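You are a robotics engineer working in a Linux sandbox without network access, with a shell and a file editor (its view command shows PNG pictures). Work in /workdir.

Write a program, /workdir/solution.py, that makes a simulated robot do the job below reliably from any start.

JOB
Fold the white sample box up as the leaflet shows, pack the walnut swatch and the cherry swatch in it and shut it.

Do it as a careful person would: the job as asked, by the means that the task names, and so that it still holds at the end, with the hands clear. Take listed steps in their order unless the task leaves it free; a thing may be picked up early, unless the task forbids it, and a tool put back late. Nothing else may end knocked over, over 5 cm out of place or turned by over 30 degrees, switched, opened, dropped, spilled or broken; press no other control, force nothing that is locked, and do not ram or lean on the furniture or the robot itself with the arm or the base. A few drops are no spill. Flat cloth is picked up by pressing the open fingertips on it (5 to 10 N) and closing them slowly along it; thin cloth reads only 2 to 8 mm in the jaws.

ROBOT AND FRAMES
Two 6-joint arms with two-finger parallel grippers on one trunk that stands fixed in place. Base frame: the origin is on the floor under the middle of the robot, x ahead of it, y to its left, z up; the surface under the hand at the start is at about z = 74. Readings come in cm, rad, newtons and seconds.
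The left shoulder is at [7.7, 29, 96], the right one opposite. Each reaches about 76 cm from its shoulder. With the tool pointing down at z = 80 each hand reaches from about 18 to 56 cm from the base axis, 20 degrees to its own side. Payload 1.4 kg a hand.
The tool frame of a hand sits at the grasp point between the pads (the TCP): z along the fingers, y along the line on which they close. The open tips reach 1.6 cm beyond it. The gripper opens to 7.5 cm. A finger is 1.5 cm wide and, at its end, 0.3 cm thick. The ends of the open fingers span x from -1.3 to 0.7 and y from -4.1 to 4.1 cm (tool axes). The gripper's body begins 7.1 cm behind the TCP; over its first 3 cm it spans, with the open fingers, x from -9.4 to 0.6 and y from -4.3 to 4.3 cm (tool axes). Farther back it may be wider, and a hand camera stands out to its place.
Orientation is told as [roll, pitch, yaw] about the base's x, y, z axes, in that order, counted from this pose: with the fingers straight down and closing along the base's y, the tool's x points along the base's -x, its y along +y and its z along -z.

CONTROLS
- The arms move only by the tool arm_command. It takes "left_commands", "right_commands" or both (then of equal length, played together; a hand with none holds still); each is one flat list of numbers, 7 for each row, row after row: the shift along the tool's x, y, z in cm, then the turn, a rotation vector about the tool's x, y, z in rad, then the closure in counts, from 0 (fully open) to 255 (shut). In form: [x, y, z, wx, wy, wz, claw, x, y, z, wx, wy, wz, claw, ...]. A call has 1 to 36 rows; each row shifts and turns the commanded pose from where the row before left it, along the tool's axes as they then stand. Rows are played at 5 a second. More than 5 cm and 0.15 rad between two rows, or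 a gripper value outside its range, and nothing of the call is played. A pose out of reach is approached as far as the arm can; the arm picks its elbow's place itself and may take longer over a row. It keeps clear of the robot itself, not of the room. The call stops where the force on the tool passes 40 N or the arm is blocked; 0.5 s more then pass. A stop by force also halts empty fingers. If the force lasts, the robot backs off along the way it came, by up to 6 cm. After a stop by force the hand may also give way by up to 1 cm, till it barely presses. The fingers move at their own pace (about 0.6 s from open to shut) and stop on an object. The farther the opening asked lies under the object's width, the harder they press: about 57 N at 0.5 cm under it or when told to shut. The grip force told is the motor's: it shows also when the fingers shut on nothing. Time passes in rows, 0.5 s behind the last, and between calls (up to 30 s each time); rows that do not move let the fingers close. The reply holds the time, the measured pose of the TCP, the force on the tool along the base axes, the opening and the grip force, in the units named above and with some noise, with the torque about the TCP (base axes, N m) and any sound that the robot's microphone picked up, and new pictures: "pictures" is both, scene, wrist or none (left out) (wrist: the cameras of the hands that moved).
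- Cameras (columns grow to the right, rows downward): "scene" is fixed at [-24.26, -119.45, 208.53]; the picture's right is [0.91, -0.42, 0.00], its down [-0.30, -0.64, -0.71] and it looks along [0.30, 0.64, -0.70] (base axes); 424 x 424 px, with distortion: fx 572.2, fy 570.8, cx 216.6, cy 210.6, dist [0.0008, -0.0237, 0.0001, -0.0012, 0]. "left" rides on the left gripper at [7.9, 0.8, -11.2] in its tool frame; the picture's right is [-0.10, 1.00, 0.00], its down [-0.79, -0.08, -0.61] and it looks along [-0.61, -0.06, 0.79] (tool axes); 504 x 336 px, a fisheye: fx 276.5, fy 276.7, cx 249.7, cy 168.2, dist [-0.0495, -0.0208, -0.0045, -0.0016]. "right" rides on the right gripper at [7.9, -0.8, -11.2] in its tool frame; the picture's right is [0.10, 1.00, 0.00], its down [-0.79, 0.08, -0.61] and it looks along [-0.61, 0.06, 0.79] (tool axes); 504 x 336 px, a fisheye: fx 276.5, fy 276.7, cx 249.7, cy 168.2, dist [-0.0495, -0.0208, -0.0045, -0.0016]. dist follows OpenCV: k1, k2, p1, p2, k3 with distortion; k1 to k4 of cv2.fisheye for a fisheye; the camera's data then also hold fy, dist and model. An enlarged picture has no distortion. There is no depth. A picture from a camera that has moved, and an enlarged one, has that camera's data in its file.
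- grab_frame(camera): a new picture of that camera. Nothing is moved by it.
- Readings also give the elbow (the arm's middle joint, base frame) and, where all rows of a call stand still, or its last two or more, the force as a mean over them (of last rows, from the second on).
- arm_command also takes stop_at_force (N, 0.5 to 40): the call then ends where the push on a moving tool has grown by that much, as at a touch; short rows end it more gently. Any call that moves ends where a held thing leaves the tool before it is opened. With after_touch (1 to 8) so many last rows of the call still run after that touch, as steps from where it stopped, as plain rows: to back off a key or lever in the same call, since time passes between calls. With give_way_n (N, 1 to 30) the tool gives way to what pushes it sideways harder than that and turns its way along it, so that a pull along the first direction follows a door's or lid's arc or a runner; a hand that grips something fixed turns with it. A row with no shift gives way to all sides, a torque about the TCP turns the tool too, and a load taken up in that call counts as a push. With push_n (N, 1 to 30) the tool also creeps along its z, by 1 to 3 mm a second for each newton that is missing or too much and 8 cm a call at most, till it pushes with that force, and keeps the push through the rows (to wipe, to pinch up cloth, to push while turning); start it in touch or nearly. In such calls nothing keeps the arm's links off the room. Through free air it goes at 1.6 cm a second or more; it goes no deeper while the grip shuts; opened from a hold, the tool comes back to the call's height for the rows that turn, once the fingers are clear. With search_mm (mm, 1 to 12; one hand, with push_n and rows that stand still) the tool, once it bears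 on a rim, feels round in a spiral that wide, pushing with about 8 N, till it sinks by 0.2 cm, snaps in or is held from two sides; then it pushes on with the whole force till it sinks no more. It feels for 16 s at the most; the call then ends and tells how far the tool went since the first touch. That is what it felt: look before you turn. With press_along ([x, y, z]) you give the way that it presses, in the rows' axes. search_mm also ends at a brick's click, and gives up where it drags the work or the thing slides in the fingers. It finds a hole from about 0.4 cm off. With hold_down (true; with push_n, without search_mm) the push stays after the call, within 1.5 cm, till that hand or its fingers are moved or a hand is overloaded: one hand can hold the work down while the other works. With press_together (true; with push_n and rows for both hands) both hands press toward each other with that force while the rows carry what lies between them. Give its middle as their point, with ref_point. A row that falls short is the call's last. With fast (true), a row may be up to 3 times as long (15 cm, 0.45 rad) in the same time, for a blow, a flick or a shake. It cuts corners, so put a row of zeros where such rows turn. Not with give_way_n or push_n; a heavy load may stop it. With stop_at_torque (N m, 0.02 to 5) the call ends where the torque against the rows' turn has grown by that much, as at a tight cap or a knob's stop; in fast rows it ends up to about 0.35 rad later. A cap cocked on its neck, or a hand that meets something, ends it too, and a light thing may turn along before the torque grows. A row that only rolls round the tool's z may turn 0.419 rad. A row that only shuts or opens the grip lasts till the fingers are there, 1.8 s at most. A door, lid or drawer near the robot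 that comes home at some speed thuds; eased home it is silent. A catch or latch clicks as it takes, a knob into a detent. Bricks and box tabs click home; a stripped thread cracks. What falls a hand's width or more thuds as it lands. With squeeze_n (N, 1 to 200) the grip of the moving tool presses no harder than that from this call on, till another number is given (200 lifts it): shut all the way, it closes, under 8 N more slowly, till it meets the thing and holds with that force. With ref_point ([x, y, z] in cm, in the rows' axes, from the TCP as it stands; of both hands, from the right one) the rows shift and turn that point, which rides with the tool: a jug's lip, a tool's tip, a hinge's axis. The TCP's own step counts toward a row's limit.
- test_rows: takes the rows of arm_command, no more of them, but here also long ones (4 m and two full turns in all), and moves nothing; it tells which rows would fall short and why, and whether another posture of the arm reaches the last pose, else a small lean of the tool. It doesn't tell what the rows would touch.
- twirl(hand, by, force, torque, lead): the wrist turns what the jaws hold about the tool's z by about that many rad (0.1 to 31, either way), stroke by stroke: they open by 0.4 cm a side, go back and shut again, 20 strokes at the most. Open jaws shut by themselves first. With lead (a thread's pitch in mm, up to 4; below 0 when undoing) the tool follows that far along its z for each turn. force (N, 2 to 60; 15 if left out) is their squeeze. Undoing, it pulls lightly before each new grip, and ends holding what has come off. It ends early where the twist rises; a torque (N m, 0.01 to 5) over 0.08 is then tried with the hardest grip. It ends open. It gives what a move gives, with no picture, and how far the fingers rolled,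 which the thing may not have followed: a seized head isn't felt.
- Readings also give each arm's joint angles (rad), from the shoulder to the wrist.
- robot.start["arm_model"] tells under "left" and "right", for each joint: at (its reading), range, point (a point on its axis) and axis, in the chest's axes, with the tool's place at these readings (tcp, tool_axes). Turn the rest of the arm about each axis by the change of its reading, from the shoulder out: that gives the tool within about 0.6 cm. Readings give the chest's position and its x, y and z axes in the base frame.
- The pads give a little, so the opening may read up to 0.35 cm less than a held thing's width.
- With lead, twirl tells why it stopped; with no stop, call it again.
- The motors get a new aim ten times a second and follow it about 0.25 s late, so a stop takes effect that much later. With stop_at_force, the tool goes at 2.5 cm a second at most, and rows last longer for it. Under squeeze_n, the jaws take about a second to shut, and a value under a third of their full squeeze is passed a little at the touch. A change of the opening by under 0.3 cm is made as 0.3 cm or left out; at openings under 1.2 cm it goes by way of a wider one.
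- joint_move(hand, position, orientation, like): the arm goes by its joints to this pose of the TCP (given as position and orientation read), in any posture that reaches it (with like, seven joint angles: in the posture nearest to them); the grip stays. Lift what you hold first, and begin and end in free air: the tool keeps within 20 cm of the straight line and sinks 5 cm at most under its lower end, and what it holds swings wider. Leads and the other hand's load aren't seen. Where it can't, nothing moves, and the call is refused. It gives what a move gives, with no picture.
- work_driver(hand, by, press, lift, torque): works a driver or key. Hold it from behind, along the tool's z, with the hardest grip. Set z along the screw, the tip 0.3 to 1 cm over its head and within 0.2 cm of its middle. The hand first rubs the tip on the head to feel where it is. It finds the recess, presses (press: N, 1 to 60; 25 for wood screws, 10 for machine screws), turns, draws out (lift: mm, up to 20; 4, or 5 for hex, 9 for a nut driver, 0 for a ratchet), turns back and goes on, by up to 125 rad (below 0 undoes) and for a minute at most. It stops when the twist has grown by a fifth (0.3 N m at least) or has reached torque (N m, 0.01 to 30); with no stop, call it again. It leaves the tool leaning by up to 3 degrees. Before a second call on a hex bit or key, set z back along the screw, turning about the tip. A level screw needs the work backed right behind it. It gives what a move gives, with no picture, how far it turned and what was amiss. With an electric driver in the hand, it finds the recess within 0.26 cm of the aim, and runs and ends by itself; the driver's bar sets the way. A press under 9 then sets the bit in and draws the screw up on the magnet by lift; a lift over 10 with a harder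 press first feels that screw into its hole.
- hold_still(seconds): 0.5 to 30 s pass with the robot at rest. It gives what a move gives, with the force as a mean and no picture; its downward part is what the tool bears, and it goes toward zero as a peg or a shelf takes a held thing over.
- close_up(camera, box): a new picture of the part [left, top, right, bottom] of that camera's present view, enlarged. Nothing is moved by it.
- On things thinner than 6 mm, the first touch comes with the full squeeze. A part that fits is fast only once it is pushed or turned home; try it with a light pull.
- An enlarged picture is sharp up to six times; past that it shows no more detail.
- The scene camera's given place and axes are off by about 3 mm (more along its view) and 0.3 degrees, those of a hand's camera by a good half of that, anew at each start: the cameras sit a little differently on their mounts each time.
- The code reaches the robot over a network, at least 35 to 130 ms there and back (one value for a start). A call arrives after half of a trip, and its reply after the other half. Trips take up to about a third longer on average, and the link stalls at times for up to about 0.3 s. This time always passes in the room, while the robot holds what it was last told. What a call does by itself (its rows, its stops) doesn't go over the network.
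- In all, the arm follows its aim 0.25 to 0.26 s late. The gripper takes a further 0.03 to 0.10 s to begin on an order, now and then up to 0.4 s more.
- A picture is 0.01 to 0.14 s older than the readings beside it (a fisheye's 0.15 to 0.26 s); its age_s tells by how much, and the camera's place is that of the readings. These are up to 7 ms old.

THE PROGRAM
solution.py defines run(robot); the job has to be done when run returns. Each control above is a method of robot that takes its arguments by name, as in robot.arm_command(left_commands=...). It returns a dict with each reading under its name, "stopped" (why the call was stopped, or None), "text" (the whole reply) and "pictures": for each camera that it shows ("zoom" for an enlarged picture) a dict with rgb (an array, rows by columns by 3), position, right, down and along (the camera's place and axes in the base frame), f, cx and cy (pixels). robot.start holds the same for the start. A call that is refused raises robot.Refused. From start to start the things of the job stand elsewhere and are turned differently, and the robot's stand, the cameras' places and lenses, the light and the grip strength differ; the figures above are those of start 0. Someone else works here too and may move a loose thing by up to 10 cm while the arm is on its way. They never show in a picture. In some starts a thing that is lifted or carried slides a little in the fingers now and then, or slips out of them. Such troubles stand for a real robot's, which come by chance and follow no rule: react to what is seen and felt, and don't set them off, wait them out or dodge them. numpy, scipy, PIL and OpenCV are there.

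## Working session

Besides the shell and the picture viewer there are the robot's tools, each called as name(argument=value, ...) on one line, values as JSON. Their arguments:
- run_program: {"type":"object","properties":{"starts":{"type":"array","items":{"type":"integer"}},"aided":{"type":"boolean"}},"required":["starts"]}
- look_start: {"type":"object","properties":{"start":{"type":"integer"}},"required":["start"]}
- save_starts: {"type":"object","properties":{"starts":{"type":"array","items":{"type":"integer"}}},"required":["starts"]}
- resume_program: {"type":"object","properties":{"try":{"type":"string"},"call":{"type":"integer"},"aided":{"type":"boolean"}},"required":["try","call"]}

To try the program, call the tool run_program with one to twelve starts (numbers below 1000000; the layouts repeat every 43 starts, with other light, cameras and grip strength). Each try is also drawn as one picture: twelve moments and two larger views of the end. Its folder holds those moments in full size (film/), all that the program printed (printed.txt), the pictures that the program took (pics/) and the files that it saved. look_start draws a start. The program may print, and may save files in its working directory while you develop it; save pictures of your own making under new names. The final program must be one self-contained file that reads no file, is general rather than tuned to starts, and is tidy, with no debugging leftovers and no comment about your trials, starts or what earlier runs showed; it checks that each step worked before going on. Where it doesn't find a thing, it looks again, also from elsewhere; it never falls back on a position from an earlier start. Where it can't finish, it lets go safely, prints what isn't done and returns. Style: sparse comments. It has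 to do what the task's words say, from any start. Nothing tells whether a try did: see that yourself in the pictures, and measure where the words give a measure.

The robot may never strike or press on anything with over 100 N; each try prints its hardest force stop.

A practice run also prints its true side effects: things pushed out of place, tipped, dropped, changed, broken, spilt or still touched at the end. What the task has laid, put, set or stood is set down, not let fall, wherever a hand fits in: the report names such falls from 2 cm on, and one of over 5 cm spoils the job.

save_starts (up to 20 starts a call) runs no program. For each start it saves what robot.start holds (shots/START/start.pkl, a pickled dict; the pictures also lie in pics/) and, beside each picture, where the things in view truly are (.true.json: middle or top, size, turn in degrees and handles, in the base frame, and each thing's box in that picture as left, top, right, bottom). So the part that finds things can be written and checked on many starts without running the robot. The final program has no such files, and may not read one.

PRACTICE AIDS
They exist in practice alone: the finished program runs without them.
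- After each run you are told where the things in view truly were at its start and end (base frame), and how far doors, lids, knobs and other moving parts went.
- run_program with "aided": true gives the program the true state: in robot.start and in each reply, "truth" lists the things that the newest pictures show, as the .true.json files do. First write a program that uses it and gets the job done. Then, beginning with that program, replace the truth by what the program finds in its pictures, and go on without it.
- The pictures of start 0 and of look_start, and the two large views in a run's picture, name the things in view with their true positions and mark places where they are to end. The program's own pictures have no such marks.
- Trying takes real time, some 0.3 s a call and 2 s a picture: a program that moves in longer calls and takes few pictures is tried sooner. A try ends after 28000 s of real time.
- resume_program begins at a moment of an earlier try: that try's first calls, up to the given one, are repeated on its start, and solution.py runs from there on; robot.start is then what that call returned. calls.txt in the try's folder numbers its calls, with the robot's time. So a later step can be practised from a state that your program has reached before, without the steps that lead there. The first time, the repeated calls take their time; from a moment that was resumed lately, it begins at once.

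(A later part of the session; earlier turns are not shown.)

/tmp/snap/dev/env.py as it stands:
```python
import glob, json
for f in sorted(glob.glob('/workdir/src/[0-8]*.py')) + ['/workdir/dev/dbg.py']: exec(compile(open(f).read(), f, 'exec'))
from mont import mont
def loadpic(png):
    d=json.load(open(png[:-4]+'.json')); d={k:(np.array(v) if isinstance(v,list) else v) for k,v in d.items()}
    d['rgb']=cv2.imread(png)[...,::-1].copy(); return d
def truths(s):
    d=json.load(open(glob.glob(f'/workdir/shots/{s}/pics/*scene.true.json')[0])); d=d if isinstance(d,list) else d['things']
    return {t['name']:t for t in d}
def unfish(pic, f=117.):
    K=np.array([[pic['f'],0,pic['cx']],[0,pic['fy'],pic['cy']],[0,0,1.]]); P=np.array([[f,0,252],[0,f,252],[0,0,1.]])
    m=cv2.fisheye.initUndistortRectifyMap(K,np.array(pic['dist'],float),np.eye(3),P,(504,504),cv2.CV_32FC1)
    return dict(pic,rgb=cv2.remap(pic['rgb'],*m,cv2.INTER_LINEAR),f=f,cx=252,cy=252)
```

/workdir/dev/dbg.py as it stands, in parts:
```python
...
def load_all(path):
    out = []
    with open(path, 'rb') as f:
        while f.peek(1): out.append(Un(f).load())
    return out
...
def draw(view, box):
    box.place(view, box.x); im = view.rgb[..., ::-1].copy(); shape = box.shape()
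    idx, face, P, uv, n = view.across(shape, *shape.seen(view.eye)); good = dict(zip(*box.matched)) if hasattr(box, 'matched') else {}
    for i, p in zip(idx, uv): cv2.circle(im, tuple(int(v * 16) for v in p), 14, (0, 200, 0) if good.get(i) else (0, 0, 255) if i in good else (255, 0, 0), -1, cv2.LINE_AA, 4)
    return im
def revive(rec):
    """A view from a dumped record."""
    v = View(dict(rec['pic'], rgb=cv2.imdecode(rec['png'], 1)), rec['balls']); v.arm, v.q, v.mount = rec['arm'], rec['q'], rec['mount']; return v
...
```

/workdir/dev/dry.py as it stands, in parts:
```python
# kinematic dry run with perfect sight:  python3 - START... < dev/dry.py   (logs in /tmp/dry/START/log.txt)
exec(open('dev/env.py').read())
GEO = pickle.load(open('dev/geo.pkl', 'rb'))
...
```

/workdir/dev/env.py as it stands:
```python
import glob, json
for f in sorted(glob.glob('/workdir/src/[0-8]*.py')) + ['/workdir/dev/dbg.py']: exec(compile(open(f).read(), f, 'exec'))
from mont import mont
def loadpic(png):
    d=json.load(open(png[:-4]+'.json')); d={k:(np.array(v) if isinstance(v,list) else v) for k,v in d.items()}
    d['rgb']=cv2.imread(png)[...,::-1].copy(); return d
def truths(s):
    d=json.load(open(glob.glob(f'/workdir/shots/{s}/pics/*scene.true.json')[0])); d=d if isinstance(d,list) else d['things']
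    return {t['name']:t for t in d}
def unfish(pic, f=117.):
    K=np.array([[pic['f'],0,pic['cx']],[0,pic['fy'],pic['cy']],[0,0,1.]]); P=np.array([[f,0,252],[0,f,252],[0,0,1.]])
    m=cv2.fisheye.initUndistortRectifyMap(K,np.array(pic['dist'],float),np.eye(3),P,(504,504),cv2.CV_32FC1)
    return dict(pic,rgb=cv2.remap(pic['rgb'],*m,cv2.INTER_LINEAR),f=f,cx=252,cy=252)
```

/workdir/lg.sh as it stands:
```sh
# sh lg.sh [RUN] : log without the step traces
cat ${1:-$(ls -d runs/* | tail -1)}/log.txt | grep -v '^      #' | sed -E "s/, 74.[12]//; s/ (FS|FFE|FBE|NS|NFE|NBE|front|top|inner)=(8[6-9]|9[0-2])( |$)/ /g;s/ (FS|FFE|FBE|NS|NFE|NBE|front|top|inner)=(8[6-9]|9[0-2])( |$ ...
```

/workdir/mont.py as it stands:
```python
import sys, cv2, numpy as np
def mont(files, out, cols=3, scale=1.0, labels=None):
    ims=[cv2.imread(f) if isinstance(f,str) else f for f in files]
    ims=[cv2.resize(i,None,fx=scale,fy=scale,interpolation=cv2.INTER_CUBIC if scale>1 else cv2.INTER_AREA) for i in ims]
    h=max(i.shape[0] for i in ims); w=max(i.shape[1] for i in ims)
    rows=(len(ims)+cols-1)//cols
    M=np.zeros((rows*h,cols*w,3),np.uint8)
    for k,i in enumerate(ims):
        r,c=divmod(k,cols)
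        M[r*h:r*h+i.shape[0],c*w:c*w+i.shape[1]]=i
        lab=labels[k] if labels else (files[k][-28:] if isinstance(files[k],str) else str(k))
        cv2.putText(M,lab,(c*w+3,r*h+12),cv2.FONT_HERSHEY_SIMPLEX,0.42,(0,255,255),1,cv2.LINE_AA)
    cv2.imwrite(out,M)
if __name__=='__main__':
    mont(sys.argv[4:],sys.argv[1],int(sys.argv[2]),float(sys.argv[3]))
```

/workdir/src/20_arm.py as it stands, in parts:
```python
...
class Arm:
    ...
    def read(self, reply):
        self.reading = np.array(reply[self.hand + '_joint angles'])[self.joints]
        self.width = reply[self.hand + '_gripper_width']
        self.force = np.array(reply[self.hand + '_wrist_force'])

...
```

```bash
cd /workdir; cat /tmp/dry/a.txt | paste - -; sh lg.sh runs/064_start2 | head -40; sh lg.sh runs/064_start1 | head -50
```

```text
6 finished	   sim 620 s, real 102 s; MOVE 4 slide 4 CARRY [ 4 NUDGE 0 TROUBLE 0 LIMIT 0
8 finished	   sim 623 s, real 141 s; MOVE 5 slide 5 CARRY [ 4 NUDGE 0 TROUBLE 0 LIMIT 0
9 finished	   sim 599 s, real 60 s; MOVE 3 slide 3 CARRY [ 3 NUDGE 0 TROUBLE 0 LIMIT 0
10 finished	   sim 626 s, real 113 s; MOVE 4 slide 4 CARRY [ 4 NUDGE 0 TROUBLE 0 LIMIT 0
12 finished	   sim 642 s, real 127 s; MOVE 5 slide 5 CARRY [ 4 NUDGE 0 TROUBLE 0 LIMIT 0
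13 finished	   sim 668 s, real 146 s; MOVE 6 slide 6 CARRY [ 4 NUDGE 0 TROUBLE 0 LIMIT 0
14 finished	   sim 630 s, real 90 s; MOVE 5 slide 5 CARRY [ 4 NUDGE 0 TROUBLE 0 LIMIT 0
15 finished	   sim 632 s, real 69 s; MOVE 5 slide 5 CARRY [ 4 NUDGE 0 TROUBLE 0 LIMIT 0
16 finished	   sim 601 s, real 119 s; MOVE 4 slide 4 CARRY [ 3 NUDGE 0 TROUBLE 0 LIMIT 0
17 finished	   sim 639 s, real 135 s; MOVE 4 slide 4 CARRY [ 4 NUDGE 0 TROUBLE 0 LIMIT 0
18 finished	   sim 647 s, real 123 s; MOVE 5 slide 5 CARRY [ 4 NUDGE 0 TROUBLE 0 LIMIT 0
19 finished	   sim 663 s, real 121 s; MOVE 7 slide 7 CARRY [ 4 NUDGE 0 TROUBLE 0 LIMIT 2
20 finished	   sim 649 s, real 112 s; MOVE 4 slide 4 CARRY [ 5 NUDGE 1 TROUBLE 0 LIMIT 0
21 finished	   sim 643 s, real 103 s; MOVE 5 slide 5 CARRY [ 3 NUDGE 0 TROUBLE 0 LIMIT 0
22 finished	   sim 590 s, real 62 s; MOVE 3 slide 3 CARRY [ 4 NUDGE 0 TROUBLE 0 LIMIT 0
== survey (real 0 s, cpu 1 s)
survey [ 41.94   9.76 -30.1 ] err(0.9 -0.8 -1)  z 74.15 leaflet [ 68.58  15.   -12.88] 0.78 table [ 20. -52.] [89. 75.] [array([ 0.4, -1. ,  0.3, -2.9, -1.2, -3.2]), array([-0.6, -0. , -1.1, -0.1,  1.3, -0.6])]
   true walnut swatch [33.8, -26.5, 74.8] -171.0
   true cherry swatch [37.3, -14.4, 74.8] 152.0
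  #2 spot [ 34.42 -27.     8.09] 0.90 ('wal', [33.8, -26.5, 74.8], -171.0, 0)
  #2 spot [23.04 -2.56 88.94] 0.48 ('che', [37.3, -14.4, 74.8], 152.0, 0)
  #10 spot [ 38.46 -14.81 -28.3 ] 0.66 ('che', [37.3, -14.4, 74.8], 152.0, 0)
#10 = t=22  (41.0, 10.6, -29.0, 0) | est err(0.9 -0.8 -1) 
== clear (real 81 s, cpu 21 s)
#10 CARRY [ 34.42 -27.     8.09] shade 0.49 -> [ 50 -37   0]
  #12 look r 381/17 err(1.0 -0.9 -1)  
  #12 spot [ 34.42 -27.19   8.09] 0.93 ('wal', [33.8, -26.5, 74.8], -171.0, 0)
  #25 look r 186/2 err(1.0 -0.8 -1)  
  #25 spot [ 50.   -36.81   0.  ] 0.96 ('wal', [49.5, -36.0, 74.8], -179.0, 0)
   to [ 50 -37]
#25 = t=57  (41.0, 10.6, -29.0, 0) | est err(1.0 -0.8 -1) 
#25 CARRY [ 38.46 -14.81 -28.3 ] shade 0.61 -> [ 36 -37   0]
  #27 look r 227/3 err(1.0 -0.8 -1)  
  #27 spot [ 37.83 -14.75 -33.5 ] 0.67 ('che', [37.3, -14.4, 74.8], 152.0, 0)
  #43 look r 240/8 err(0.9 -0.9 -1)  
  #43 spot [ 37.2  -37.54   2.6 ] 0.46 ('che', [36.2, -36.4, 74.8], -177.0, 0)
   to [ 36 -37]
  #45 look r 284/65 err(0.9 -0.9 -1)  
  #45 spot [ 36.19 -36.58   3.18] 0.41 ('che', [36.2, -36.4, 74.8], -177.0, 0)
  #47 look r 400/22 err(0.9 -0.9 -1)  
  #47 spot [24.4  13.48 62.95] 0.42 ('che', [36.2, -36.4, 74.8], -177.0, 0)
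  #49 look r 298/37 err(0.9 -0.9 -1)  
  #49 spot [ 24.19  14.08 -91.25] 0.46 ('che', [36.2, -36.4, 74.8], -177.0, 0)
  #51 look r 360/34 err(0.9 -0.9 -1)  
  #51 spot [24.96 14.94 88.36] 0.44 ('che', [36.2, -36.4, 74.8], -177.0, 0)
  #53 look r 193/82 err(0.9 -0.9 -1)  
  #53 spot [ 36.94 -36.58   3.18] 0.42 ('che', [36.2, -36.4, 74.8], -177.0, 0)
  #55 look r 375/14 err(0.9 -1.0 -1)  
  #55 spot [24.73 14.67 88.94] 0.40 ('che', [36.2, -36.4, 74.8], -177.0, 0)
  #58 look l 376/47 err(0.9 -1.0 -1)  
  #58 spot [ 36.19 -36.25   0.87] 0.35 ('che', [36.2, -36.4, 74.8], -177.0, 0)
  #61 look r 284/12 err(0.9 -1.0 -1)  
  #61 spot [64.46 16.25 77.68] 0.19 ('wal', [49.5, -36.0, 74.8], -179.0, 0)
  #63 look r 400/27 err(0.9 -1.0 -1)  
  #63 spot [ 37.08 -36.77  -0.29] 0.36 ('che', [36.2, -36.4, 74.8], -177.0, 0)
== survey (real 0 s, cpu 1 s)
survey [37.25 28.31 27.47] err(0.2 -0.2 0)  z 74.07 leaflet [61.   23.   15.08] 0.80 table [ 14. -42.] [89. 75.] [array([-0.5, -0.6,  0.5,  0.3, -0. ,  2. ]), array([ 0.1, -0.5,  0.1, -0.1,  1. ,  0.7])]
   true walnut swatch [22.5, -15.4, 74.8] -48.0
   true cherry swatch [24.0, 6.8, 74.8] 144.0
  #4 spot [ 22.81 -15.58 -47.36] 0.84 ('wal', [22.5, -15.4, 74.8], -48.0, 0)
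  #4 spot [ 24.23   6.6  -36.1 ] 0.87 ('che', [24.0, 6.8, 74.8], 144.0, 0)
#10 = t=21  (37.0, 28.5, 27.0, 0) | est err(0.2 -0.2 0) 
== clear (real 80 s, cpu 21 s)
#10 CARRY [ 22.81 -15.58 -47.36] shade 0.38 -> [ 54 -37   0]
  #12 look r 140/13 err(0.3 -0.1 1)  
  #12 spot [ 22.62 -15.4  -47.36] 0.87 ('wal', [22.5, -15.4, 74.8], -48.0, 0)
  #28 look r 120/26 err(0.2 -0.2 1)  
  #28 spot [ 40.61 -30.81   0.  ] 0.97 ('wal', [40.4, -30.9, 74.8], 0.0, 0)
   to [ 40 -31]
#28 = t=57  (37.0, 28.5, 27.0, 0) | est err(0.2 -0.2 1) 
#28 CARRY [ 24.23   6.6  -36.1 ] shade 0.65 -> [ 54 -37   0]
  #30 look r 221/31 err(0.2 -0.2 0)  
  #30 spot [ 24.17   6.98 -36.1 ] 0.43 ('che', [24.0, 6.8, 74.8], 144.0, 0)
   to [24.23  6.6 ]
  #32 look r 278/32 err(0.2 -0.3 1)  
  #32 spot [ 24.23   7.   -35.81] 0.44 ('che', [24.0, 6.8, 74.8], 144.0, 0)
  #34 look r 0/0 UNSOUND err(0.2 -0.3 1)  
  #34 spot [ 20.5  -22.96  88.94] 0.34 ('wal', [40.4, -30.9, 74.8], 0.0, 0)
  #36 look r 0/0 UNSOUND err(0.2 -0.3 1)  
  #36 spot [74.75  1.25 13.86] 0.35 ('wal', [40.4, -30.9, 74.8], 0.0, 0)
  #39 look l 126/2 err(0.1 -0.2 1)  
  #39 spot [ 24.4    6.81 -36.39] 0.77 ('che', [24.0, 6.8, 74.8], 144.0, 0)
#39 = t=75  (37.0, 28.5, 27.0, 0) | est err(0.1 -0.2 1) 
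#39 CARRY [ 24.4    6.81 -36.39] shade 0.63 -> [ 54 -37   0]
  #42 look r 245/26 err(0.1 -0.2 1)  
  #42 spot [ 24.02   7.   -36.39] 0.45 ('che', [24.0, 6.8, 74.8], 144.0, 0)
   to [24.4   6.81]
  #44 look r 278/31 err(0.1 -0.2 1)  
  #44 spot [ 24.23   7.   -35.81] 0.44 ('che', [24.0, 6.8, 74.8], 144.0, 0)
  #46 look r 0/0 UNSOUND err(0.1 -0.2 1)  
  #46 spot [ 20.31 -21.46  88.94] 0.34 ('wal', [40.4, -30.9, 74.8], 0.0, 0)
  #48 look r 0/0 UNSOUND err(0.1 -0.2 1)  
  #48 spot [74.71  1.25 13.86] 0.34 ('wal', [40.4, -30.9, 74.8], 0.0, 0)
  #51 look l 122/2 err(0.1 -0.2 1)  
  #51 spot [ 24.4    6.77 -35.81] 0.77 ('che', [24.0, 6.8, 74.8], 144.0, 0)
#51 = t=98  (37.0, 28.5, 27.0, 0) | est err(0.1 -0.2 1) 
#51 CARRY [ 24.4    6.77 -35.81] shade 0.64 -> [ 54 -37   0]
  #54 look r 252/25 err(0.1 -0.2 1)  
  #54 spot [ 24.08   6.9  -35.81] 0.44 ('che', [24.0, 6.8, 74.8], 144.0, 0)
   to [24.4   6.77]
  #56 look r 278/31 err(0.1 -0.2 1)  
  #56 spot [ 24.04   7.   -36.1 ] 0.43 ('che', [24.0, 6.8, 74.8], 144.0, 0)
  #58 look r 0/0 UNSOUND err(0.1 -0.2 1)  
  #58 spot [ 21.31 -20.54  88.94] 0.34 ('wal', [40.4, -30.9, 74.8], 0.0, 0)
  #60 look r 0/0 UNSOUND err(0.1 -0.2 1)  
```

```bash
cd /workdir && sh lg.sh runs/064_start11 | cut -c1-190 | head -150
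```

```text
== survey (real 0 s, cpu 1 s)
survey [41.9  12.19 -2.91] err(0.0 -0.5 0)  z 74.12 leaflet [66.58 29.    5.97] 0.66 table [ 25. -52.] [89. 69.] [array([ 0.1, -0.5,  0.8, -0.4, -1.7, -2.8]), array([ 0. , -0.1,  0.2,  1.2, 
   true walnut swatch [37.3, -25.7, 74.8] -38.0
   true cherry swatch [58.8, -20.7, 74.8] 63.0
  #2 spot [ 36.98 -26.   -38.98] 0.93 ('wal', [37.3, -25.7, 74.8], -38.0, 0)
  #2 spot [ 58.6  -21.21  60.93] 0.67 ('che', [58.8, -20.7, 74.8], 63.0, 0)
#10 = t=22  (41.9, 12.7, -3.0, 0) | est err(0.0 -0.5 0) 
== clear (real 78 s, cpu 20 s)
#10 CARRY [ 36.98 -26.   -38.98] shade 0.44 -> [ 50 -37   0]
  #13 look r 107/9 err(-0.0 -0.6 0)  
  #13 spot [ 36.92 -26.   -38.98] 0.94 ('wal', [37.3, -25.7, 74.8], -38.0, 0)
  #31 look r 114/3 err(-0.1 -0.6 0)  
  #31 spot [ 50.   -36.81   0.  ] 0.95 ('wal', [50.3, -36.4, 74.8], 1.0, 0)
   to [ 50 -37]
#31 = t=63  (41.9, 12.7, -3.0, 0) | est err(-0.1 -0.6 0) 
#31 CARRY [ 58.6  -21.21  60.93] shade 0.62 -> [ 36 -37   0]
  #33 look r 209/39 err(-0.1 -0.7 0)  
  #33 spot [ 58.54 -21.33  63.53] 0.94 ('che', [58.8, -20.7, 74.8], 63.0, 0)
  #48 look r 182/33 err(-0.1 -0.7 0)  
  #48 spot [ 35.79 -36.6   -2.6 ] 0.80 ('che', [36.2, -36.4, 74.8], 0.0, 0)
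   to [ 36 -37]
#48 = t=85  (41.9, 12.7, -3.0, 0) | est err(-0.1 -0.7 0) 
== inner (real 148 s, cpu 22 s)
#48 PINCH_UP inner: left ('inner', -2.4, -1, 0) merit 0.64 help None
  #51 look l 244/8 err(-0.4 -0.9 0)  
  #57 look l 240/7 err(-0.5 -1.1 -1)  [inner 9+-3.6]
  #59 look l 350/14 err(-0.3 -1.0 -1)  [inner 10+-3.0]
#59 = t=107 inner=10 (41.9, 12.5, -2.0, 0) | est err(-0.3 -1.0 -1) 
== sides (real 184 s, cpu 23 s)
#59 MOVE [41.56 11.5  -2.93] -> [ 39.   2. -30.]
  #59 slide [-2.56 -9.5   0.  ] -27
  #61 look l 200/2 err(-0.4 -0.4 -1)  
  #67 look r 281/7 err(-0.6 -0.6 -1)  
  #75 look r 257/21 err(-0.9 -0.3 -0)  
  #78 look l 277/28 err(-0.7 -0.5 -1)  
  #78 slide [-0.33 -1.61  0.  ] -6
  #80 look l 225/3 err(-0.5 -0.4 -1)  
  #86 look r 145/7 err(-0.5 -0.4 -0)  
  #92 look r 137/5 err(-0.7 -0.3 -0)  
  #95 look l 325/19 err(-0.6 -0.4 -1)  
#95 = t=167 inner=10 (39.7, 2.9, -27.0, 0) | est err(-0.6 -0.4 -1) 
#95 PINCH_UP far side: right ('far side', -5.5, -1, 0) merit 1.05 help None
  #98 look r 217/34 err(-0.6 -0.3 -1)  
  #106 look r 207/52 err(-0.4 -0.3 -0) FS=11/14 [FS 11+-4.3]
  #108 look r 314/13 err(-0.5 -0.2 -0)  [FS 13+-4.3]
#108 = t=194 inner=10 FS=14 (39.5, 3.1, -28.0, 0) | est err(-0.5 -0.2 -0) 
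#108 CARRY_OVER far side: right ('far side', 180, -5.5, -1, 14, (12, 32)) merit 1.50 help (('base', np.float64(-5.0), 3), 25, 7.5, 240, 0, 240)
  #111 look l 193/9 err(-0.7 -0.2 -0)  
  #116 look r 189/34 err(-0.6 -0.1 -0)  
  #139 look r 125/41 err(-0.8 -0.1 0) FS=66/82 FFE=2/-17 FBE=0/-17 [FS 66+-2.4]
  #142 look r 245/58 err(-0.7 -0.2 -0) FFE=5/-17 FBE=0/-17 [FS 81+-1.1]
#142 = t=244 inner=10 FS=82 FFE=-17 FBE=-17 (39.5, 3.1, -28.0, 0) | est err(-0.7 -0.2 -0) FFE=5/-17 FBE=0/-17
#142 PINCH_UP near side: right ('near side', 0, 1, 0) merit 1.30 help None
  #144 look r 165/31 err(-0.7 -0.0 -0) FFE=5/-17 FBE=-1/-17 
   !! #148 arm_command stopped in row 1 (right hand): the force on the tool passed its limit at 40 N (the readings are from after the stop); the commanded pose is now the measured one
  #151 look r 162/30 err(-0.8 0.2 -1) FFE=5/-17 FBE=-1/-17 [NS 13+-3.9]
  #154 look r 213/55 err(-0.7 0.2 -1) FFE=5/-17 FBE=-3/-17 [NS 12+-4.3]
#154 = t=262 inner=10 FS=82 FFE=-17 FBE=-17 NS=13 (39.5, 3.1, -27.0, 0) | est err(-0.7 0.2 -1) FFE=5/-17 FBE=-3/-17
#154 CARRY_OVER near side: left ('near side', 180, 5.5, -1, 28, (12, 12)) merit 1.44 help (('base', np.float64(1.5), -6), 25, 7.5, 0, 0, 0)
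  #156 look r 220/37 err(-0.5 -0.0 -1) FFE=5/-17 FBE=-4/-17 
  #161 look l 161/24 err(-0.6 -0.2 -1) FFE=5/-17 FBE=-5/-17 
  #183 look l 160/22 err(-0.7 -0.2 -0) inner=13/10 FFE=5/-17 FBE=-9/-17 [NS 68+-1.6]
#183 = t=298 inner=10 FS=82 FFE=-17 FBE=-17 NS=68 (39.6, 3.1, -28.0, 0) | est err(-0.7 -0.2 -0) inner=13/10 FFE=5/-17 FBE=-9/-17
#183 CARRY_OVER near side: left ('near side', 180, 3, -1, 28, (12, 12)) merit 0.60 help (('base', np.float64(5.0), -6), 25, 7.5, 0, 14, 0)
  #185 look r 153/25 err(-0.7 0.0 -0) FS=85/82 FFE=4/-17 FBE=-11/-17 
  #190 look l 151/9 err(-0.7 -0.2 0) FS=86/82 FFE=4/-17 FBE=-12/-17 
  #211 look l 130/40 err(-0.9 -0.3 -0) inner=13/10 FS=86/82 FFE=4/-17 FBE=-12/-17 [NS 87+-2.3]
  #214 look r 269/42 err(-0.6 -0.1 0) inner=14/10 FS=85/82 FFE=4/-17 [NS 88+-0.9]
#214 = t=336 inner=10 FS=82 FFE=-17 FBE=-17 NFE=-37 NBE=-37 (39.6, 3.1, -28.0, 0) | est err(-0.6 -0.1 0) inner=14/10 FS=85/82 FFE=4/-17
== ears (real 560 s, cpu 49 s)
#214 TURN_EAR near back ear: left ('near back ear', 1, 24) merit 1.50 help (('base', 0, np.float64(-10.0)), 16, 7.5, 90, 28, 90)
  #216 look r 180/25 err(-0.7 -0.3 -0) FS=85/82 FFE=4/-17 
  #221 look l 222/31 err(-0.6 -0.4 0) FS=85/82 FFE=4/-17 
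  #239 look l 237/51 err(-0.7 -0.2 0) NBE=24/85 FFE=4/-17 [NBE 24+-5.8]
  #242 look l 240/26 err(-0.7 -0.2 -0) FFE=3/-17 [NBE 86+-3.2]
#242 = t=379 inner=10 FS=82 FFE=-17 FBE=-17 NFE=-37 NBE=85 (39.6, 3.1, -28.0, 0) | est err(-0.7 -0.2 -0) FFE=3/-17
#242 TURN_EAR far front ear: right ('far front ear', -1, 18) merit 1.50 help (('base', -4, np.float64(10.0)), 16, 7.5, 30, 0, 30)
  #244 look l 159/38 err(-0.8 -0.3 -0) FFE=3/-17 
  #248 look r 156/32 err(-0.7 -0.2 -0) FFE=4/-17 
  #264 look r 203/37 err(-0.6 -0.2 -0)  [FFE 89+-2.9]
  #267 look r 261/38 err(-0.6 -0.1 -0)  [FFE 92+-2.6]
#267 = t=414 inner=10 FS=83 FBE=-17 NFE=-37 NBE=85 (39.6, 3.1, -28.0, 0) | est err(-0.6 -0.1 -0) 
#267 MOVE [ 39.     2.98 -28.27] -> [ 39.   2. -15.]
  #267 slide [-0.   -0.98  0.  ] 13
  #269 look l 192/10 err(-0.7 -0.0 -0)  
  #274 look r 188/17 err(-0.8 -0.1 -0)  
  #281 look r 177/31 err(-0.7 -0.2 -0)  
  #284 look r 285/40 err(-0.7 -0.2 -0)  
  #284 slide [ 0.09 -0.11  0.  ] 4
  #286 look l 180/0 err(-0.6 -0.2 -0)  
  #291 look r 203/20 err(-0.6 -0.2 -0)  
  #297 look r 193/28 err(-0.6 -0.2 -0)  
  #300 look l 258/27 err(-0.5 -0.2 -0)  
#300 = t=463 inner=10 FS=82 FBE=-17 NFE=-37 NBE=85 (39.5, 2.1, -17.0, 0) | est err(-0.5 -0.2 -0) 
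#300 TURN_EAR far back ear: left ('far back ear', -1, 32) merit 0.19 help (('base', -4, np.float64(-10.0)), 16, 7.5, 120, 28, 120)
  #303 look r 222/35 err(-0.5 -0.0 -0)  
  #307 look l 154/61 err(-0.4 -0.2 -1)  
  #326 look l 75/71 UNSOUND err(-0.2 -0.2 -0) FS=87/83 [FBE 90+-6.0]
  #329 look l 213/40 err(-0.5 -0.2 -0)  [FBE 89+-2.5]
#329 = t=507 inner=10 FS=83 NFE=-37 NBE=85 (39.1, 2.3, -16.0, 0) | est err(-0.5 -0.2 -0) 
#329 TURN_EAR near front ear: right ('near front ear', -1, 18) merit 0.57 help (('base', 4, np.float64(10.0)), 16, 7.5, 330, 0, 330)
  #331 look l 223/57 err(-0.5 -0.2 0)  
  #336 look r 206/36 err(-0.5 -0.3 -0)  
  #353 look r 223/32 err(-0.6 -0.2 -0)  [NFE 92+-2.8]
  #356 look l 225/40 err(-0.7 -0.2 0) NFE=24/89 [NFE 24+-5.9]
#356 = t=547 inner=10 FS=83 NFE=89 NBE=85 (39.1, 2.3, -16.0, 0) | est err(-0.7 -0.2 0) NFE=24/89
#356 MOVE [ 38.43   2.09 -15.89] -> [ 41.   2. -15.]
  #356 slide [ 2.57 -0.09  0.  ] 1
  #358 look l 134/26 err(-0.6 -0.1 -0) NFE=24/89 
  #365 look l 144/20 err(-1.0 -0.3 -1) NFE=24/89 
  #367 look l 198/34 err(-0.8 -0.2 -1) NFE=24/89 
#367 = t=562 inner=10 FS=83 NFE=89 NBE=85 (41.1, 1.7, -15.0, 0) | est err(-0.8 -0.2 -1) NFE=24/89
#367 TURN_EAR near front ear: right ('near front ear', -1, 18) merit 0.23 help (('base', 4, np.float64(10.0)), 16, 7.5, 330, 0, 330)
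  #369 look l 201/49 err(-0.7 -0.3 -1) NFE=24/89 inner=14/10 
  #375 look r 172/15 err(-0.7 -0.2 -0) NFE=24/89 inner=13/10 
   !! #380 arm_command stopped in row 2 (right hand): the force on the tool passed its limit at 48 N (the readings are from after the stop); the commanded pose is now the measured one
  #394 look r 177/53 err(-0.7 -0.0 -1)  [NFE 90+-6.0]
  #398 look l 254/36 err(-0.5 -0.2 -1) NFE=24/90 [NFE 24+-6.0]
#398 = t=606 inner=10 FS=83 NFE=90 NBE=85 (46.7, 5.0, -22.0, 0) | est err(-0.5 -0.2 -1) NFE=24/90
#398 TURN_EAR near front ear: right ('near front ear', -1, 32) merit 1.50 help (('base', -4, np.float64(10.0)), 16, 7.5, 0, 0, 0)
  #400 look l 252/37 err(-0.6 -0.2 -1) NFE=23/90 inner=13/10 
  #405 look r 188/30 err(-0.6 -0.2 -1) NFE=23/90 
  #421 look r 239/81 err(-0.3 -0.7 -1)  [NFE 90+-5.0]
  #424 look l 313/35 err(-0.5 -0.6 -1) NFE=24/90 [NFE 24+-6.0]
#424 = t=644 inner=10 FS=83 NS=82 NBE=85 (46.6, 7.3, -22.0, 0) | est err(-0.5 -0.6 -1) NFE=24/90
#424 TURN_EAR near front ear: right ('near front ear', -1, 32) merit 1.50 help (('base', -4, np.float64(10.0)), 16, 7.5, 0, 0, 0)
  #426 look l 244/37 err(-0.5 -0.3 -0) NFE=22/90 inner=13/10 FS=86/83 
  #432 look r 183/28 err(-0.6 -0.4 -0) NFE=22/90 
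  #449 look r 230/59 err(-0.6 -0.2 -0)  [NFE 92+-4.1]
  #452 look l 308/41 err(-0.6 -0.3 0) NFE=25/90 FS=86/82 [NFE 25+-6.0]
#452 = t=684 inner=10 FS=82 NFE=90 NBE=85 (44.8, 9.3, -28.0, 0) | est err(-0.6 -0.3 0) NFE=25/90 FS=86/82
#452 TURN_EAR near front ear: right ('near front ear', -1, 25) merit 1.50 help (('base', -4, np.float64(10.0)), 16, 7.5, 0, 0, 0)
  #454 look l 258/73 err(-0.6 -0.2 0) NFE=24/90 FS=86/82 
  #460 look r 174/23 err(-0.7 -0.3 0) NFE=24/90 
  #479 look r 238/42 err(-0.7 -0.2 -1)  [NFE 91+-3.9]
  #482 look l 234/35 err(-0.6 -0.3 -1)  [NFE 92+-5.6]
#482 = t=728 inner=10 FS=82 NFE=90 NBE=85 (43.6, 12.1, -31.0, 0) | est err(-0.6 -0.3 -1) 
== front (real 1138 s, cpu 80 s)
#482 CARRY_OVER front wall: right (0, -1, 0) merit 1.30 help (('base', 0, 5.5), 25, 0.0, 45, 20, -55)
  #484 look l 259/20 err(-0.6 -0.3 -1)  
  #489 look r 191/54 err(-0.5 -0.3 -1) FS=85/82 
  #504 look r 213/74 err(-0.4 -0.2 -1) FS=86/83 FFE=91/88 [front 46+-1.9]
#504 = t=758 front=47 top=37 inner=15 FS=83 NFE=90 NBE=85 (43.6, 12.1, -31.0, 0) | est err(-0.4 -0.2 -1) FS=86/83 FFE=91/88
#504 ROLL_OVER front wall: right (0, -1, 0) merit 1.23 help (('base', 0, 5.5), 25, 0.0, 45, 20, -55)
  #506 look l 229/32 err(-0.5 -0.3 -1) FS=87/83 
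  #513 look r 199/54 err(-0.3 -0.2 -1) FS=87/83 
   !! #521 arm_command stopped in row 1 (right hand): the held thing left the tool; the commanded pose is now the measured one
#521 TROUBLE Trouble('an arm was stopped') t=778 top=96 inner=30 NS=90 NBE=85 (43.6, 12.2, -31.0, 0)
  #529 look l 240/79 err(-0.5 -0.6 -0) front=55/50 top=59/51 inner=45/15 [front 55+-2.3]
#529 = t=792 front=50 top=51 inner=15 FS=83 NFE=89 NBE=85 (43.9, 12.8, -31.0, 0) | est err(-0.5 -0.6 -0) front=55/50 top=59/51 inner=45/15
```

```bash
cd /workdir && sh lg.sh runs/064_start11 | cut -c1-170 | sed -n '151,200p'; grep -A12 "^#504 ROLL" runs/064_start11/log.txt | cut -c1-170;  sh lg.sh runs/064_start4 | grep -v " look . .*err([^)]*) *$" | cut -c1-170 | head -120
```

```text
#529 ROLL_OVER front wall: right (0, -1, 0) merit 1.26 help (('base', 0, 5.5), 25, 0.0, 45, 20, -55)
  #531 look l 239/44 err(-0.5 -0.3 -1) front=55/50 top=60/51 inner=45/15 
  #539 look r 186/53 err(-0.5 -0.4 -1) top=60/51 inner=46/15 
  #559 look r 133/29 err(-0.4 -0.3 -0) front=90/49 top=70/20 inner=109/12 [front 90+-6.0]
   !! #561 arm_command left hand out of reach, approached as far as the arm can: row 4 (row 4: joint 4 at its end (1 is at the shoulder); short by 0.5 cm and 0.017 rad)
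#561 TROUBLE Trouble('the left arm was stopped on its way') t=837 front=43 top=19 inner=11 FS=83 NFE=89 NBE=85 (45.2, 12.7, -24.0, 0)
  #566 look l 223/43 err(-0.5 -0.6 -0) front=97/43 top=70/19 inner=109/11 [front 97+-2.3]
#566 = t=842 front=43 top=19 inner=11 FS=83 NFE=89 NBE=85 (45.2, 12.7, -24.0, 0) | est err(-0.5 -0.6 -0) front=97/43 top=70/19 inner=109/11
#566 LOCK front wall: left (0, -1, 0) merit 1.50 help None
  #568 look l 155/13 err(-0.6 -0.5 -0) front=97/43 top=70/19 inner=109/11 
  #576 look l 160/25 err(-0.6 -0.1 -0) front=98/38 top=70/19 inner=109/11 
  #585 look l 162/13 err(-0.7 -0.3 -0) front=97/38 top=70/19 inner=109/11 [front 97+-6.0]
  #587 look l 165/27 err(-0.6 -0.3 -0) front=99/38 top=70/19 inner=109/11 FS=86/83 [front 99+-5.3]
#587 = t=870 front=38 top=19 inner=11 FS=83 NFE=89 NBE=85 (44.8, 11.7, -24.0, 0) | est err(-0.6 -0.3 -0) front=99/38 top=70/19 inner=109/11 FS=86/83
#587 LOCK front wall: left (0, -1, 0) merit 1.50 help None
  #589 look l 157/13 err(-0.6 -0.3 -0) front=99/38 top=70/19 inner=109/11 FS=86/83 
  #598 look l 164/38 err(-0.6 -0.0 -0) front=99/39 top=70/19 inner=109/11 FS=86/83 
  #610 look l 167/13 err(-0.6 -0.2 -0) front=99/39 top=70/19 inner=109/11 FS=86/83 [front 99+-6.0]
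  #612 look l 165/28 err(-0.5 -0.2 -0) front=101/39 top=70/19 inner=109/11 FS=86/83 [front 101+-5.1]
#612 = t=900 front=39 top=19 inner=11 FS=83 NFE=89 NBE=85 (44.2, 10.6, -24.0, 0) | est err(-0.5 -0.2 -0) front=101/39 top=70/19 inner=109/11 FS=86/83
#612 LOCK front wall: left (0, -1, 0) merit 1.50 help None
  #614 look l 157/18 err(-0.6 -0.3 -0) front=101/39 top=70/19 inner=109/11 FS=86/83 
  #621 look l 156/16 err(-0.5 -0.1 -0) front=101/38 top=70/19 inner=109/11 FS=86/83 
  #631 look l 167/21 err(-0.6 -0.3 -0) front=101/38 top=70/19 inner=109/11 FS=86/83 [front 101+-6.0]
  #633 look l 168/29 err(-0.5 -0.2 0) front=103/38 top=70/19 inner=109/11 FS=86/83 [front 103+-5.0]
#633 = t=926 front=38 top=19 inner=11 FS=83 NFE=89 NBE=85 (43.8, 9.7, -24.0, 0) | est err(-0.5 -0.2 0) front=103/38 top=70/19 inner=109/11 FS=86/83
#633 LOCK front wall: left (0, -1, 0) merit 1.50 help None
  #635 look l 162/34 err(-0.6 -0.4 -0) front=103/38 top=70/19 inner=109/11 FS=86/83 
  #642 look l 157/18 err(-0.5 -0.1 -0) front=103/38 top=70/19 inner=109/11 FS=86/83 
  #654 look l 176/31 err(-0.6 -0.2 -0) front=93/38 top=90/19 inner=89/11 [front 93+-4.7]
  #656 look l 162/35 err(-0.5 -0.2 0) front=95/38 top=90/19 inner=89/11 [front 95+-3.2]
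#656 = t=954 front=38 top=19 inner=11 FS=83 NFE=89 NBE=85 (43.3, 8.7, -24.0, 0) | est err(-0.5 -0.2 0) front=95/38 top=90/19 inner=89/11
#656 LOCK front wall: left (-2.2, -1, 14) merit 1.00 help None
  #658 look l 138/69 err(-0.5 -0.4 -0) front=96/38 top=90/19 inner=89/11 
  #667 look l 168/77 err(-0.6 -0.4 0) NFE=91/83 front=93/38 top=75/19 inner=104/11 [front 93+-2.8]
  #669 look l 169/40 err(-0.5 -0.3 0) NFE=91/83 front=93/38 top=90/19 inner=89/11 FS=86/83 [front 93+-2.8]
#669 = t=971 front=38 top=19 inner=11 FS=83 NFE=83 NBE=85 (43.3, 8.7, -24.0, 0) | est err(-0.5 -0.3 0) NFE=91/83 front=93/38 top=90/19 inner=89/11 FS=86/83
GAVE UP in front Trouble('the front wall would not stay folded') t=971 front=38 top=19 inner=11 FS=83 NFE=83 NBE=85 (43.3, 8.7, -24.0, 0)
END t=978 front=38 top=19 inner=11 FS=83 NFE=83 NBE=85 (43.3, 8.7, -24.0, 0)
#504 ROLL_OVER front wall: right (0, -1, 0) merit 1.23 help (('base', 0, 5.5), 25, 0.0, 45, 20, -55)
  #506 look l 229/32 err(-0.5 -0.3 -1) FS=87/83 
  #513 look r 199/54 err(-0.3 -0.2 -1) FS=87/83 
      #516 r at [ 0.3 -8.   8. ] lag [-0.3  0.1 -0.1] F [-0.  1. -1.] ff [ 0.  1. -1.] w6.0 front=67 top=42 inner=16 FS=83 (43.6, 12.1, -31.0)
      #517 r at [ 0.1 -5.3  6.7] lag [-0.1  0.2  0.1] F [-0.  1. -3.] ff [-0.  1. -3.] w6.0 front=79 top=56 inner=21 (43.6, 12.1, -31.0)
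      #518 r at [ 0.1 -4.6  4.9] lag [-0.1  0.5  0.4] F [-1.  0. -5.] ff [-0. -0. -5.] w5.5 front=83 top=72 inner=28 FS=86 FFE=94 (43.6, 12.1, -31.0)
      #519 r at [ 0.1 -4.3  4. ] lag [-0.1  0.1  0. ] F [-0.  1. -5.] ff [-0.  0. -5.] w4.5 front=86 top=80 inner=30 FS=89 (43.6, 12.1, -31.0)
      #520 r at [ 0.1 -3.9  3.5] lag [-0.1 -0.7 -0.4] F [-0.  1. -5.] ff [ 0.  1. -5.] w4.3 NFE=94 front=91 top=84 (43.6, 12.1, -31.0)
   !! #521 arm_command stopped in row 1 (right hand): the held thing left the tool; the commanded pose is now the measured one
#521 TROUBLE Trouble('an arm was stopped') t=778 front=89 top=96 inner=30 FS=90 FFE=91 FBE=90 NS=90 NFE=90 NBE=85 (43.6, 12.2, 74.1, -31.0, 0)
  #529 look l 240/79 err(-0.5 -0.6 -0) front=55/50 top=59/51 inner=45/15 [front 55+-2.3]
#529 = t=792 front=50 top=51 inner=15 FS=83 FFE=88 FBE=90 NS=88 NFE=89 NBE=85 (43.9, 12.8, 74.1, -31.0, 0) | est err(-0.5 -0.6 -0) front=55/50 top=59/51 inner=45/15
#529 ROLL_OVER front wall: right (0, -1, 0) merit 1.26 help (('base', 0, 5.5), 25, 0.0, 45, 20, -55)
== survey (real 0 s, cpu 1 s)
survey [31.48  4.22 -7.65] err(-0.1 -0.1 0)  z 74.13 leaflet [54.58 27.    0.  ] 0.77 table [ 15. -51.] [88. 75.] [array([-0.4, -0.6,  0.9,  0. , -0.6, -2.7]), array([-0.
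   true walnut swatch [24.8, -22.7, 74.8] -11.0
   true cherry swatch [57.7, -10.7, 74.8] -110.0
  #2 spot [ 57.6  -10.81  71.9 ] 0.71 ('che', [57.7, -10.7, 74.8], -110.0, 0)
  #2 spot [ 24.62 -22.77 -11.55] 0.84 ('wal', [24.8, -22.7, 74.8], -11.0, 0)
#10 = t=21  (31.6, 4.3, -8.0, 0) | est err(-0.1 -0.1 0) 
== clear (real 75 s, cpu 20 s)
#10 CARRY [ 24.62 -22.77 -11.55] shade 0.40 -> [ 50 -37   0]
  #13 spot [ 24.75 -22.58 -11.55] 0.96 ('wal', [24.8, -22.7, 74.8], -11.0, 0)
  #25 spot [ 30.61 -37.     0.  ] 0.96 ('wal', [30.9, -37.0, 74.8], 0.0, 0)
   to [ 30 -37]
#25 = t=55  (31.6, 4.3, -8.0, 0) | est err(-0.2 -0.2 0) 
#25 CARRY [ 57.6  -10.81  71.9 ] shade 0.57 -> [ 50 -37   0]
  #27 spot [ 57.42 -10.81  70.17] 0.96 ('che', [57.7, -10.7, 74.8], -110.0, 0)
#31 TROUBLE Trouble('a swatch was missed') t=66  (31.6, 4.3, -8.0, 0)
  #36 spot [56.77 -1.67 71.9 ] 0.67 ('che', [56.9, -1.5, 74.8], -110.0, 0)
#36 = t=73  (31.6, 4.3, -8.0, 0) | est err(-0.2 -0.2 0) 
#36 CARRY [56.77 -1.67 71.9 ] shade 0.65 -> [ 50 -37   0]
  #38 spot [56.58 -1.85 69.3 ] 0.86 ('che', [56.9, -1.5, 74.8], -110.0, 0)
   !! #47 arm_command stopped in row 4 (right hand): the held thing left the tool; the commanded pose is now the measured one
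#47 TROUBLE Trouble('the right arm was stopped on its way') t=88  (31.6, 4.3, -8.0, 0)
  #53 spot [57.23 -6.4  61.22] 0.79 ('che', [57.6, -6.2, 74.8], -121.0, 0)
#53 = t=95  (31.6, 4.3, -8.0, 0) | est err(-0.2 -0.2 0) 
#53 CARRY [57.23 -6.4  61.22] shade 0.70 -> [ 50 -37   0]
  #55 spot [57.23 -6.58 58.62] 0.96 ('che', [57.6, -6.2, 74.8], -121.0, 0)
  #72 spot [ 49.41 -37.     0.  ] 0.87 ('che', [50.4, -36.6, 74.8], -179.0, 0)
   to [ 50 -37]
#72 = t=118  (31.6, 4.3, -8.0, 0) | est err(-0.2 -0.2 0) 
== inner (real 186 s, cpu 25 s)
#72 PINCH_UP inner: right ('inner', 2.4, -1, 0) merit 0.73 help None
  #81 look r 221/8 err(-0.4 -0.1 0) inner=9/12 [inner 9+-3.0]
  #83 look r 305/19 err(-0.4 -0.2 1)  [inner 12+-4.2]
#83 = t=138 inner=12 (31.6, 4.3, -8.0, 0) | est err(-0.4 -0.2 1) 
== sides (real 220 s, cpu 26 s)
#83 PINCH_UP far side: right ('far side', -5.5, -1, 0) merit 0.84 help None
  #92 look r 203/64 err(-0.4 -0.2 -0) FS=12/16 [FS 12+-4.0]
  #94 look r 269/41 err(-0.4 -0.2 -0)  [FS 13+-4.5]
#94 = t=161 inner=12 FS=16 (31.4, 4.4, -8.0, 0) | est err(-0.4 -0.2 -0) 
#94 CARRY_OVER far side: right ('far side', 180, -5.5, -1, 14, (12, 12)) merit 1.50 help (('base', np.float64(-5.0), 6), 25, 7.5, 60, -14, 60)
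  #123 look r 162/49 err(-0.4 -0.1 -0)  [FS 85+-2.2]
  #126 look r 277/52 err(-0.4 -0.1 -0)  [FS 85+-0.9]
#126 = t=205 inner=12 FFE=-37 FBE=-37 (31.4, 4.3, -8.0, 0) | est err(-0.4 -0.1 -0) 
#126 MOVE [31.03  4.19 -8.18] -> [39.  6. 15.]
  #126 slide [7.97 1.81 0.  ] 23
  #141 slide [3.15 0.55 0.  ] 9
  #156 slide [1.64 0.07 0.  ] 4
  #169 slide [ 1.02 -0.11  0.  ] 3
#178 = t=294 inner=12 FFE=-37 FBE=-37 (39.4, 5.7, 12.0, 0) | est err(-0.8 0.3 1) 
#178 PINCH_UP near side: left ('near side', -5.5, -1, 0) merit 0.68 help None
   !! #184 arm_command stopped in row 1 (left hand): the force on the tool passed its limit at 40 N (the readings are from after the stop); the commanded pose is now the 
  #187 look l 179/4 err(-0.9 -0.2 0)  [NS 2+-4.1]
  #190 look l 282/9 err(-0.8 -0.1 -0)  [NS 2+-2.6]
#190 = t=311 inner=12 FFE=-37 FBE=-37 (39.3, 5.7, 12.0, 0) | est err(-0.8 -0.1 -0) 
#190 PINCH_UP near side: left ('near side', -5.5, -1, 0) merit 0.55 help None
  #199 look l 182/5 err(-0.8 -0.3 -0)  [NS 14+-3.8]
  #201 look l 285/5 err(-0.8 -0.1 -0) NS=11/14 [NS 11+-3.7]
#201 = t=331 inner=12 FS=85 FFE=-37 FBE=-37 NS=14 (39.0, 5.6, 12.0, 0) | est err(-0.8 -0.1 -0) NS=11/14
#201 CARRY_OVER near side: right ('near side', 180, -5.5, 1, 28, (0, 0)) merit 0.72 help (('base', np.float64(5.0), 6), 25, 7.5, 0, 14, 0)
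  #203 look l 137/26 err(-0.7 -0.1 -0) NS=11/14 
  #232 look r 185/53 err(-0.5 0.1 0)  [NS 13+-4.6]
  #235 look l 397/16 err(-0.4 -0.1 0) inner=15/12 [NS 12+-4.8]
#235 = t=376 inner=12 FS=85 FFE=-37 FBE=-37 NS=14 (39.1, 5.6, 12.0, 0) | est err(-0.4 -0.1 0) inner=15/12
#235 CARRY_OVER near side: right ('near side', 180, -5.5, 1, 28, (0, 0)) merit 0.62 help (('base', np.float64(5.0), 6), 25, 7.5, 0, 14, 0)
  #237 look l 171/15 err(-0.5 -0.1 -0) inner=15/12 
  #242 look r 149/48 err(-0.5 -0.0 -0) inner=15/12 
  #262 look r 203/35 err(-0.4 0.0 0) inner=15/12 [NS 14+-4.6]
  #265 look l 395/18 err(-0.4 -0.1 -0) NS=21/15 inner=16/12 [NS 21+-3.2]
#265 = t=415 inner=12 FS=85 FFE=-37 FBE=-37 NS=15 (39.1, 5.5, 12.0, 0) | est err(-0.4 -0.1 -0) NS=21/15 inner=16/12
#265 CARRY_OVER near side: right ('near side', 180, -5.5, 1, 28, (0, 0)) merit 0.60 help (('base', np.float64(5.0), 6), 25, 7.5, 0, 14, 0)
  #267 look l 178/10 err(-0.4 0.0 0) NS=21/15 inner=16/12 
  #272 look r 161/43 err(-0.5 0.0 0) NS=19/15 inner=16/12 
  #294 look r 140/41 err(-0.4 0.1 0) NBE=-18/-10 inner=16/12 [NS 81+-1.9]
#294 = t=450 inner=12 FS=85 FFE=-36 FBE=-37 NS=81 NFE=-10 NBE=-10 (39.2, 5.5, 12.0, 0) | est err(-0.4 0.1 0) NBE=-18/-10 inner=16/12
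== ears (real 738 s, cpu 69 s)
#294 TURN_EAR far back ear: left ('far back ear', -1, 18) merit 1.50 help (('base', -4, np.float64(-10.0)), 16, 7.5, 270, -14, 270)
  #296 look r 161/11 err(-0.4 0.2 0) NBE=-18/-10 inner=16/12 
  #300 look l 183/45 err(-0.5 0.1 1) inner=16/12 
  #319 look l 176/19 err(-0.6 0.1 0) inner=16/12 [FBE 89+-3.7]
  #322 look l 297/38 err(-0.6 0.2 0) inner=16/12 [FBE 90+-2.5]
#322 = t=494 inner=12 FFE=-36 NS=81 NFE=-10 NBE=-10 (39.2, 5.5, 12.0, 0) | est err(-0.6 0.2 0) inner=16/12
#322 TURN_EAR near front ear: right ('near front ear', 1, 24) merit 1.20 help (('base', -4, np.float64(10.0)), 16, 7.5, 0, 0, 0)
  #324 look l 264/46 err(-0.5 0.1 1) inner=16/12 
  #328 look r 179/24 err(-0.4 0.2 0) inner=16/12 
  #343 look r 187/7 err(-0.5 0.3 0) NFE=-12/87 inner=16/12 [NFE -12+-6.0]
  #346 look r 246/23 err(-0.5 0.3 1) NFE=92/87 inner=16/12 [NFE 92+-5.1]
#346 = t=530 inner=12 FFE=-36 NS=81 NBE=-10 (39.2, 5.5, 12.0, 0) | est err(-0.5 0.3 1) NFE=92/87 inner=16/12
#346 TURN_EAR far front ear: right ('far front ear', -1, 32) merit 1.50 help (('base', -4, np.float64(10.0)), 16, 7.5, 60, 0, 60)
  #348 look l 165/9 err(-0.5 0.1 0) NFE=92/87 inner=16/12 
  #352 look r 251/71 err(-0.5 -0.0 0) NFE=90/87 
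  #371 look r 187/76 err(-0.3 -0.0 -0) FFE=88/85 [FFE 88+-5.3]
  #374 look r 337/27 err(-0.3 0.0 -0)  [FFE 87+-2.5]
#374 = t=571 inner=12 FFE=85 NS=81 NBE=-10 (38.9, 5.4, 11.0, 0) | est err(-0.3 0.0 -0) 
#374 MOVE [38.64  5.41 10.78] -> [41.  6. 15.]
  #374 slide [2.36 0.59 0.  ] 4
  #388 slide [ 1.21 -0.03  0.  ] 2
#397 = t=608 inner=12 FFE=85 NS=81 NBE=-10 (41.2, 5.8, 13.0, 0) | est err(-0.7 0.0 0) 
#397 TURN_EAR near back ear: left ('near back ear', -1, 18) merit 0.75 help (('base', 4, np.float64(-10.0)), 16, 7.5, 270, -14, 270)
  #420 look l 184/34 err(-0.7 0.1 -0)  [NBE 89+-3.5]
  #423 look r 203/29 err(-0.6 0.2 0)  [NBE 90+-6.0]
#423 = t=649 inner=12 FFE=85 NS=82 (41.2, 5.8, 13.0, 0) | est err(-0.6 0.2 0) 
== front (real 1043 s, cpu 86 s)
#423 CARRY_OVER front wall: right (-2.2, -1, 28) merit 0.66 help (('base', 0, 5.5), 25, 0.0, 315, 35, -90)
  #426 look l 142/42 err(-0.7 0.2 0) inner=16/12 
  #431 look r 182/106 err(-0.5 -0.0 0) inner=15/12 
  #445 look r 264/114 err(-0.4 0.1 -0) FFE=85/89 [front 48+-1.9]
  #448 look r 220/79 err(-0.4 0.2 -0) FFE=85/89 [front 48+-2.1]
#448 = t=686 front=47 top=35 inner=19 NS=82 (41.2, 5.7, 13.0, 0) | est err(-0.4 0.2 -0) FFE=85/89
#448 ROLL_OVER front wall: right (0, -1, 0) merit 0.65 help (('base', 0, 5.5), 25, 0.0, 315, 35, -90)
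  #450 look l 122/61 err(-0.5 0.2 0) FFE=85/89 
  #455 look r 215/42 err(-0.4 0.2 0) FFE=85/89 
  #473 look r 93/34 err(-0.4 -0.0 0) front=65/58 top=62/52 inner=47/63 FFE=85/88 [front 65+-3.3]
  #476 look r 284/42 err(-0.4 -0.1 0) front=55/51 top=62/52 inner=47/61 FFE=85/88 [front 55+-2.0]
#476 = t=724 front=51 top=52 inner=61 NS=83 (41.2, 5.8, 13.0, 0) | est err(-0.4 -0.1 0) front=55/51 top=62/52 inner=47/61 FFE=85/88
#476 ROLL_OVER front wall: right (-2.2, -1, 0) merit 0.59 help (('base', 0, 5.5), 25, 0.0, 315, 35, -90)
  #479 look l 97/37 err(-0.5 0.1 0) front=55/51 top=62/52 inner=47/61 FFE=85/88 
  #483 look r 152/38 err(-0.5 0.0 0) top=64/52 inner=49/61 FFE=85/88 
   !! #493 arm_command stopped in row 1 (right hand): the held thing left the tool; the commanded pose is now the measured one
#493 TROUBLE Trouble('an arm was stopped') t=749 top=66 inner=67 NS=82 (40.5, 5.7, 14.0, 0)
  #501 look r 292/82 err(-0.1 -0.6 -0) front=33/16 inner=43/62 FFE=85/88 [front 33+-3.2]
```

```bash
cd /workdir && cat > dev/lk.py <<'EOF'
# python3 - RUN N... < dev/lk.py : pictures of these looks with the fit
exec(open('dev/env.py').read())
R={r['n']:r for r in load_all(glob.glob('runs/%s/looks.pkl'%sys.argv[1])[0])}
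ims=[]
for n in sys.argv[2:]:
    r=R[int(n.rstrip('f'))]; v=revive(r)
    im=draw(v,r.get('got',r['box'])) if n.endswith('f') else v.rgb[...,::-1].copy()
    cv2.putText(im,n,(5,20),0,0.6,(0,255,255),2); ims.append(im)
k=min(3,len(ims)); ims+=[0*ims[0]]*(-len(ims)%k)
cv2.imwrite('view/a.png',np.vstack([np.hstack(ims[i:i+k]) for i in range(0,len(ims),k)]))
EOF
python3 - 064_start11 142 356 353 529 566 587 < dev/lk.py
```

```text
(no output)
```

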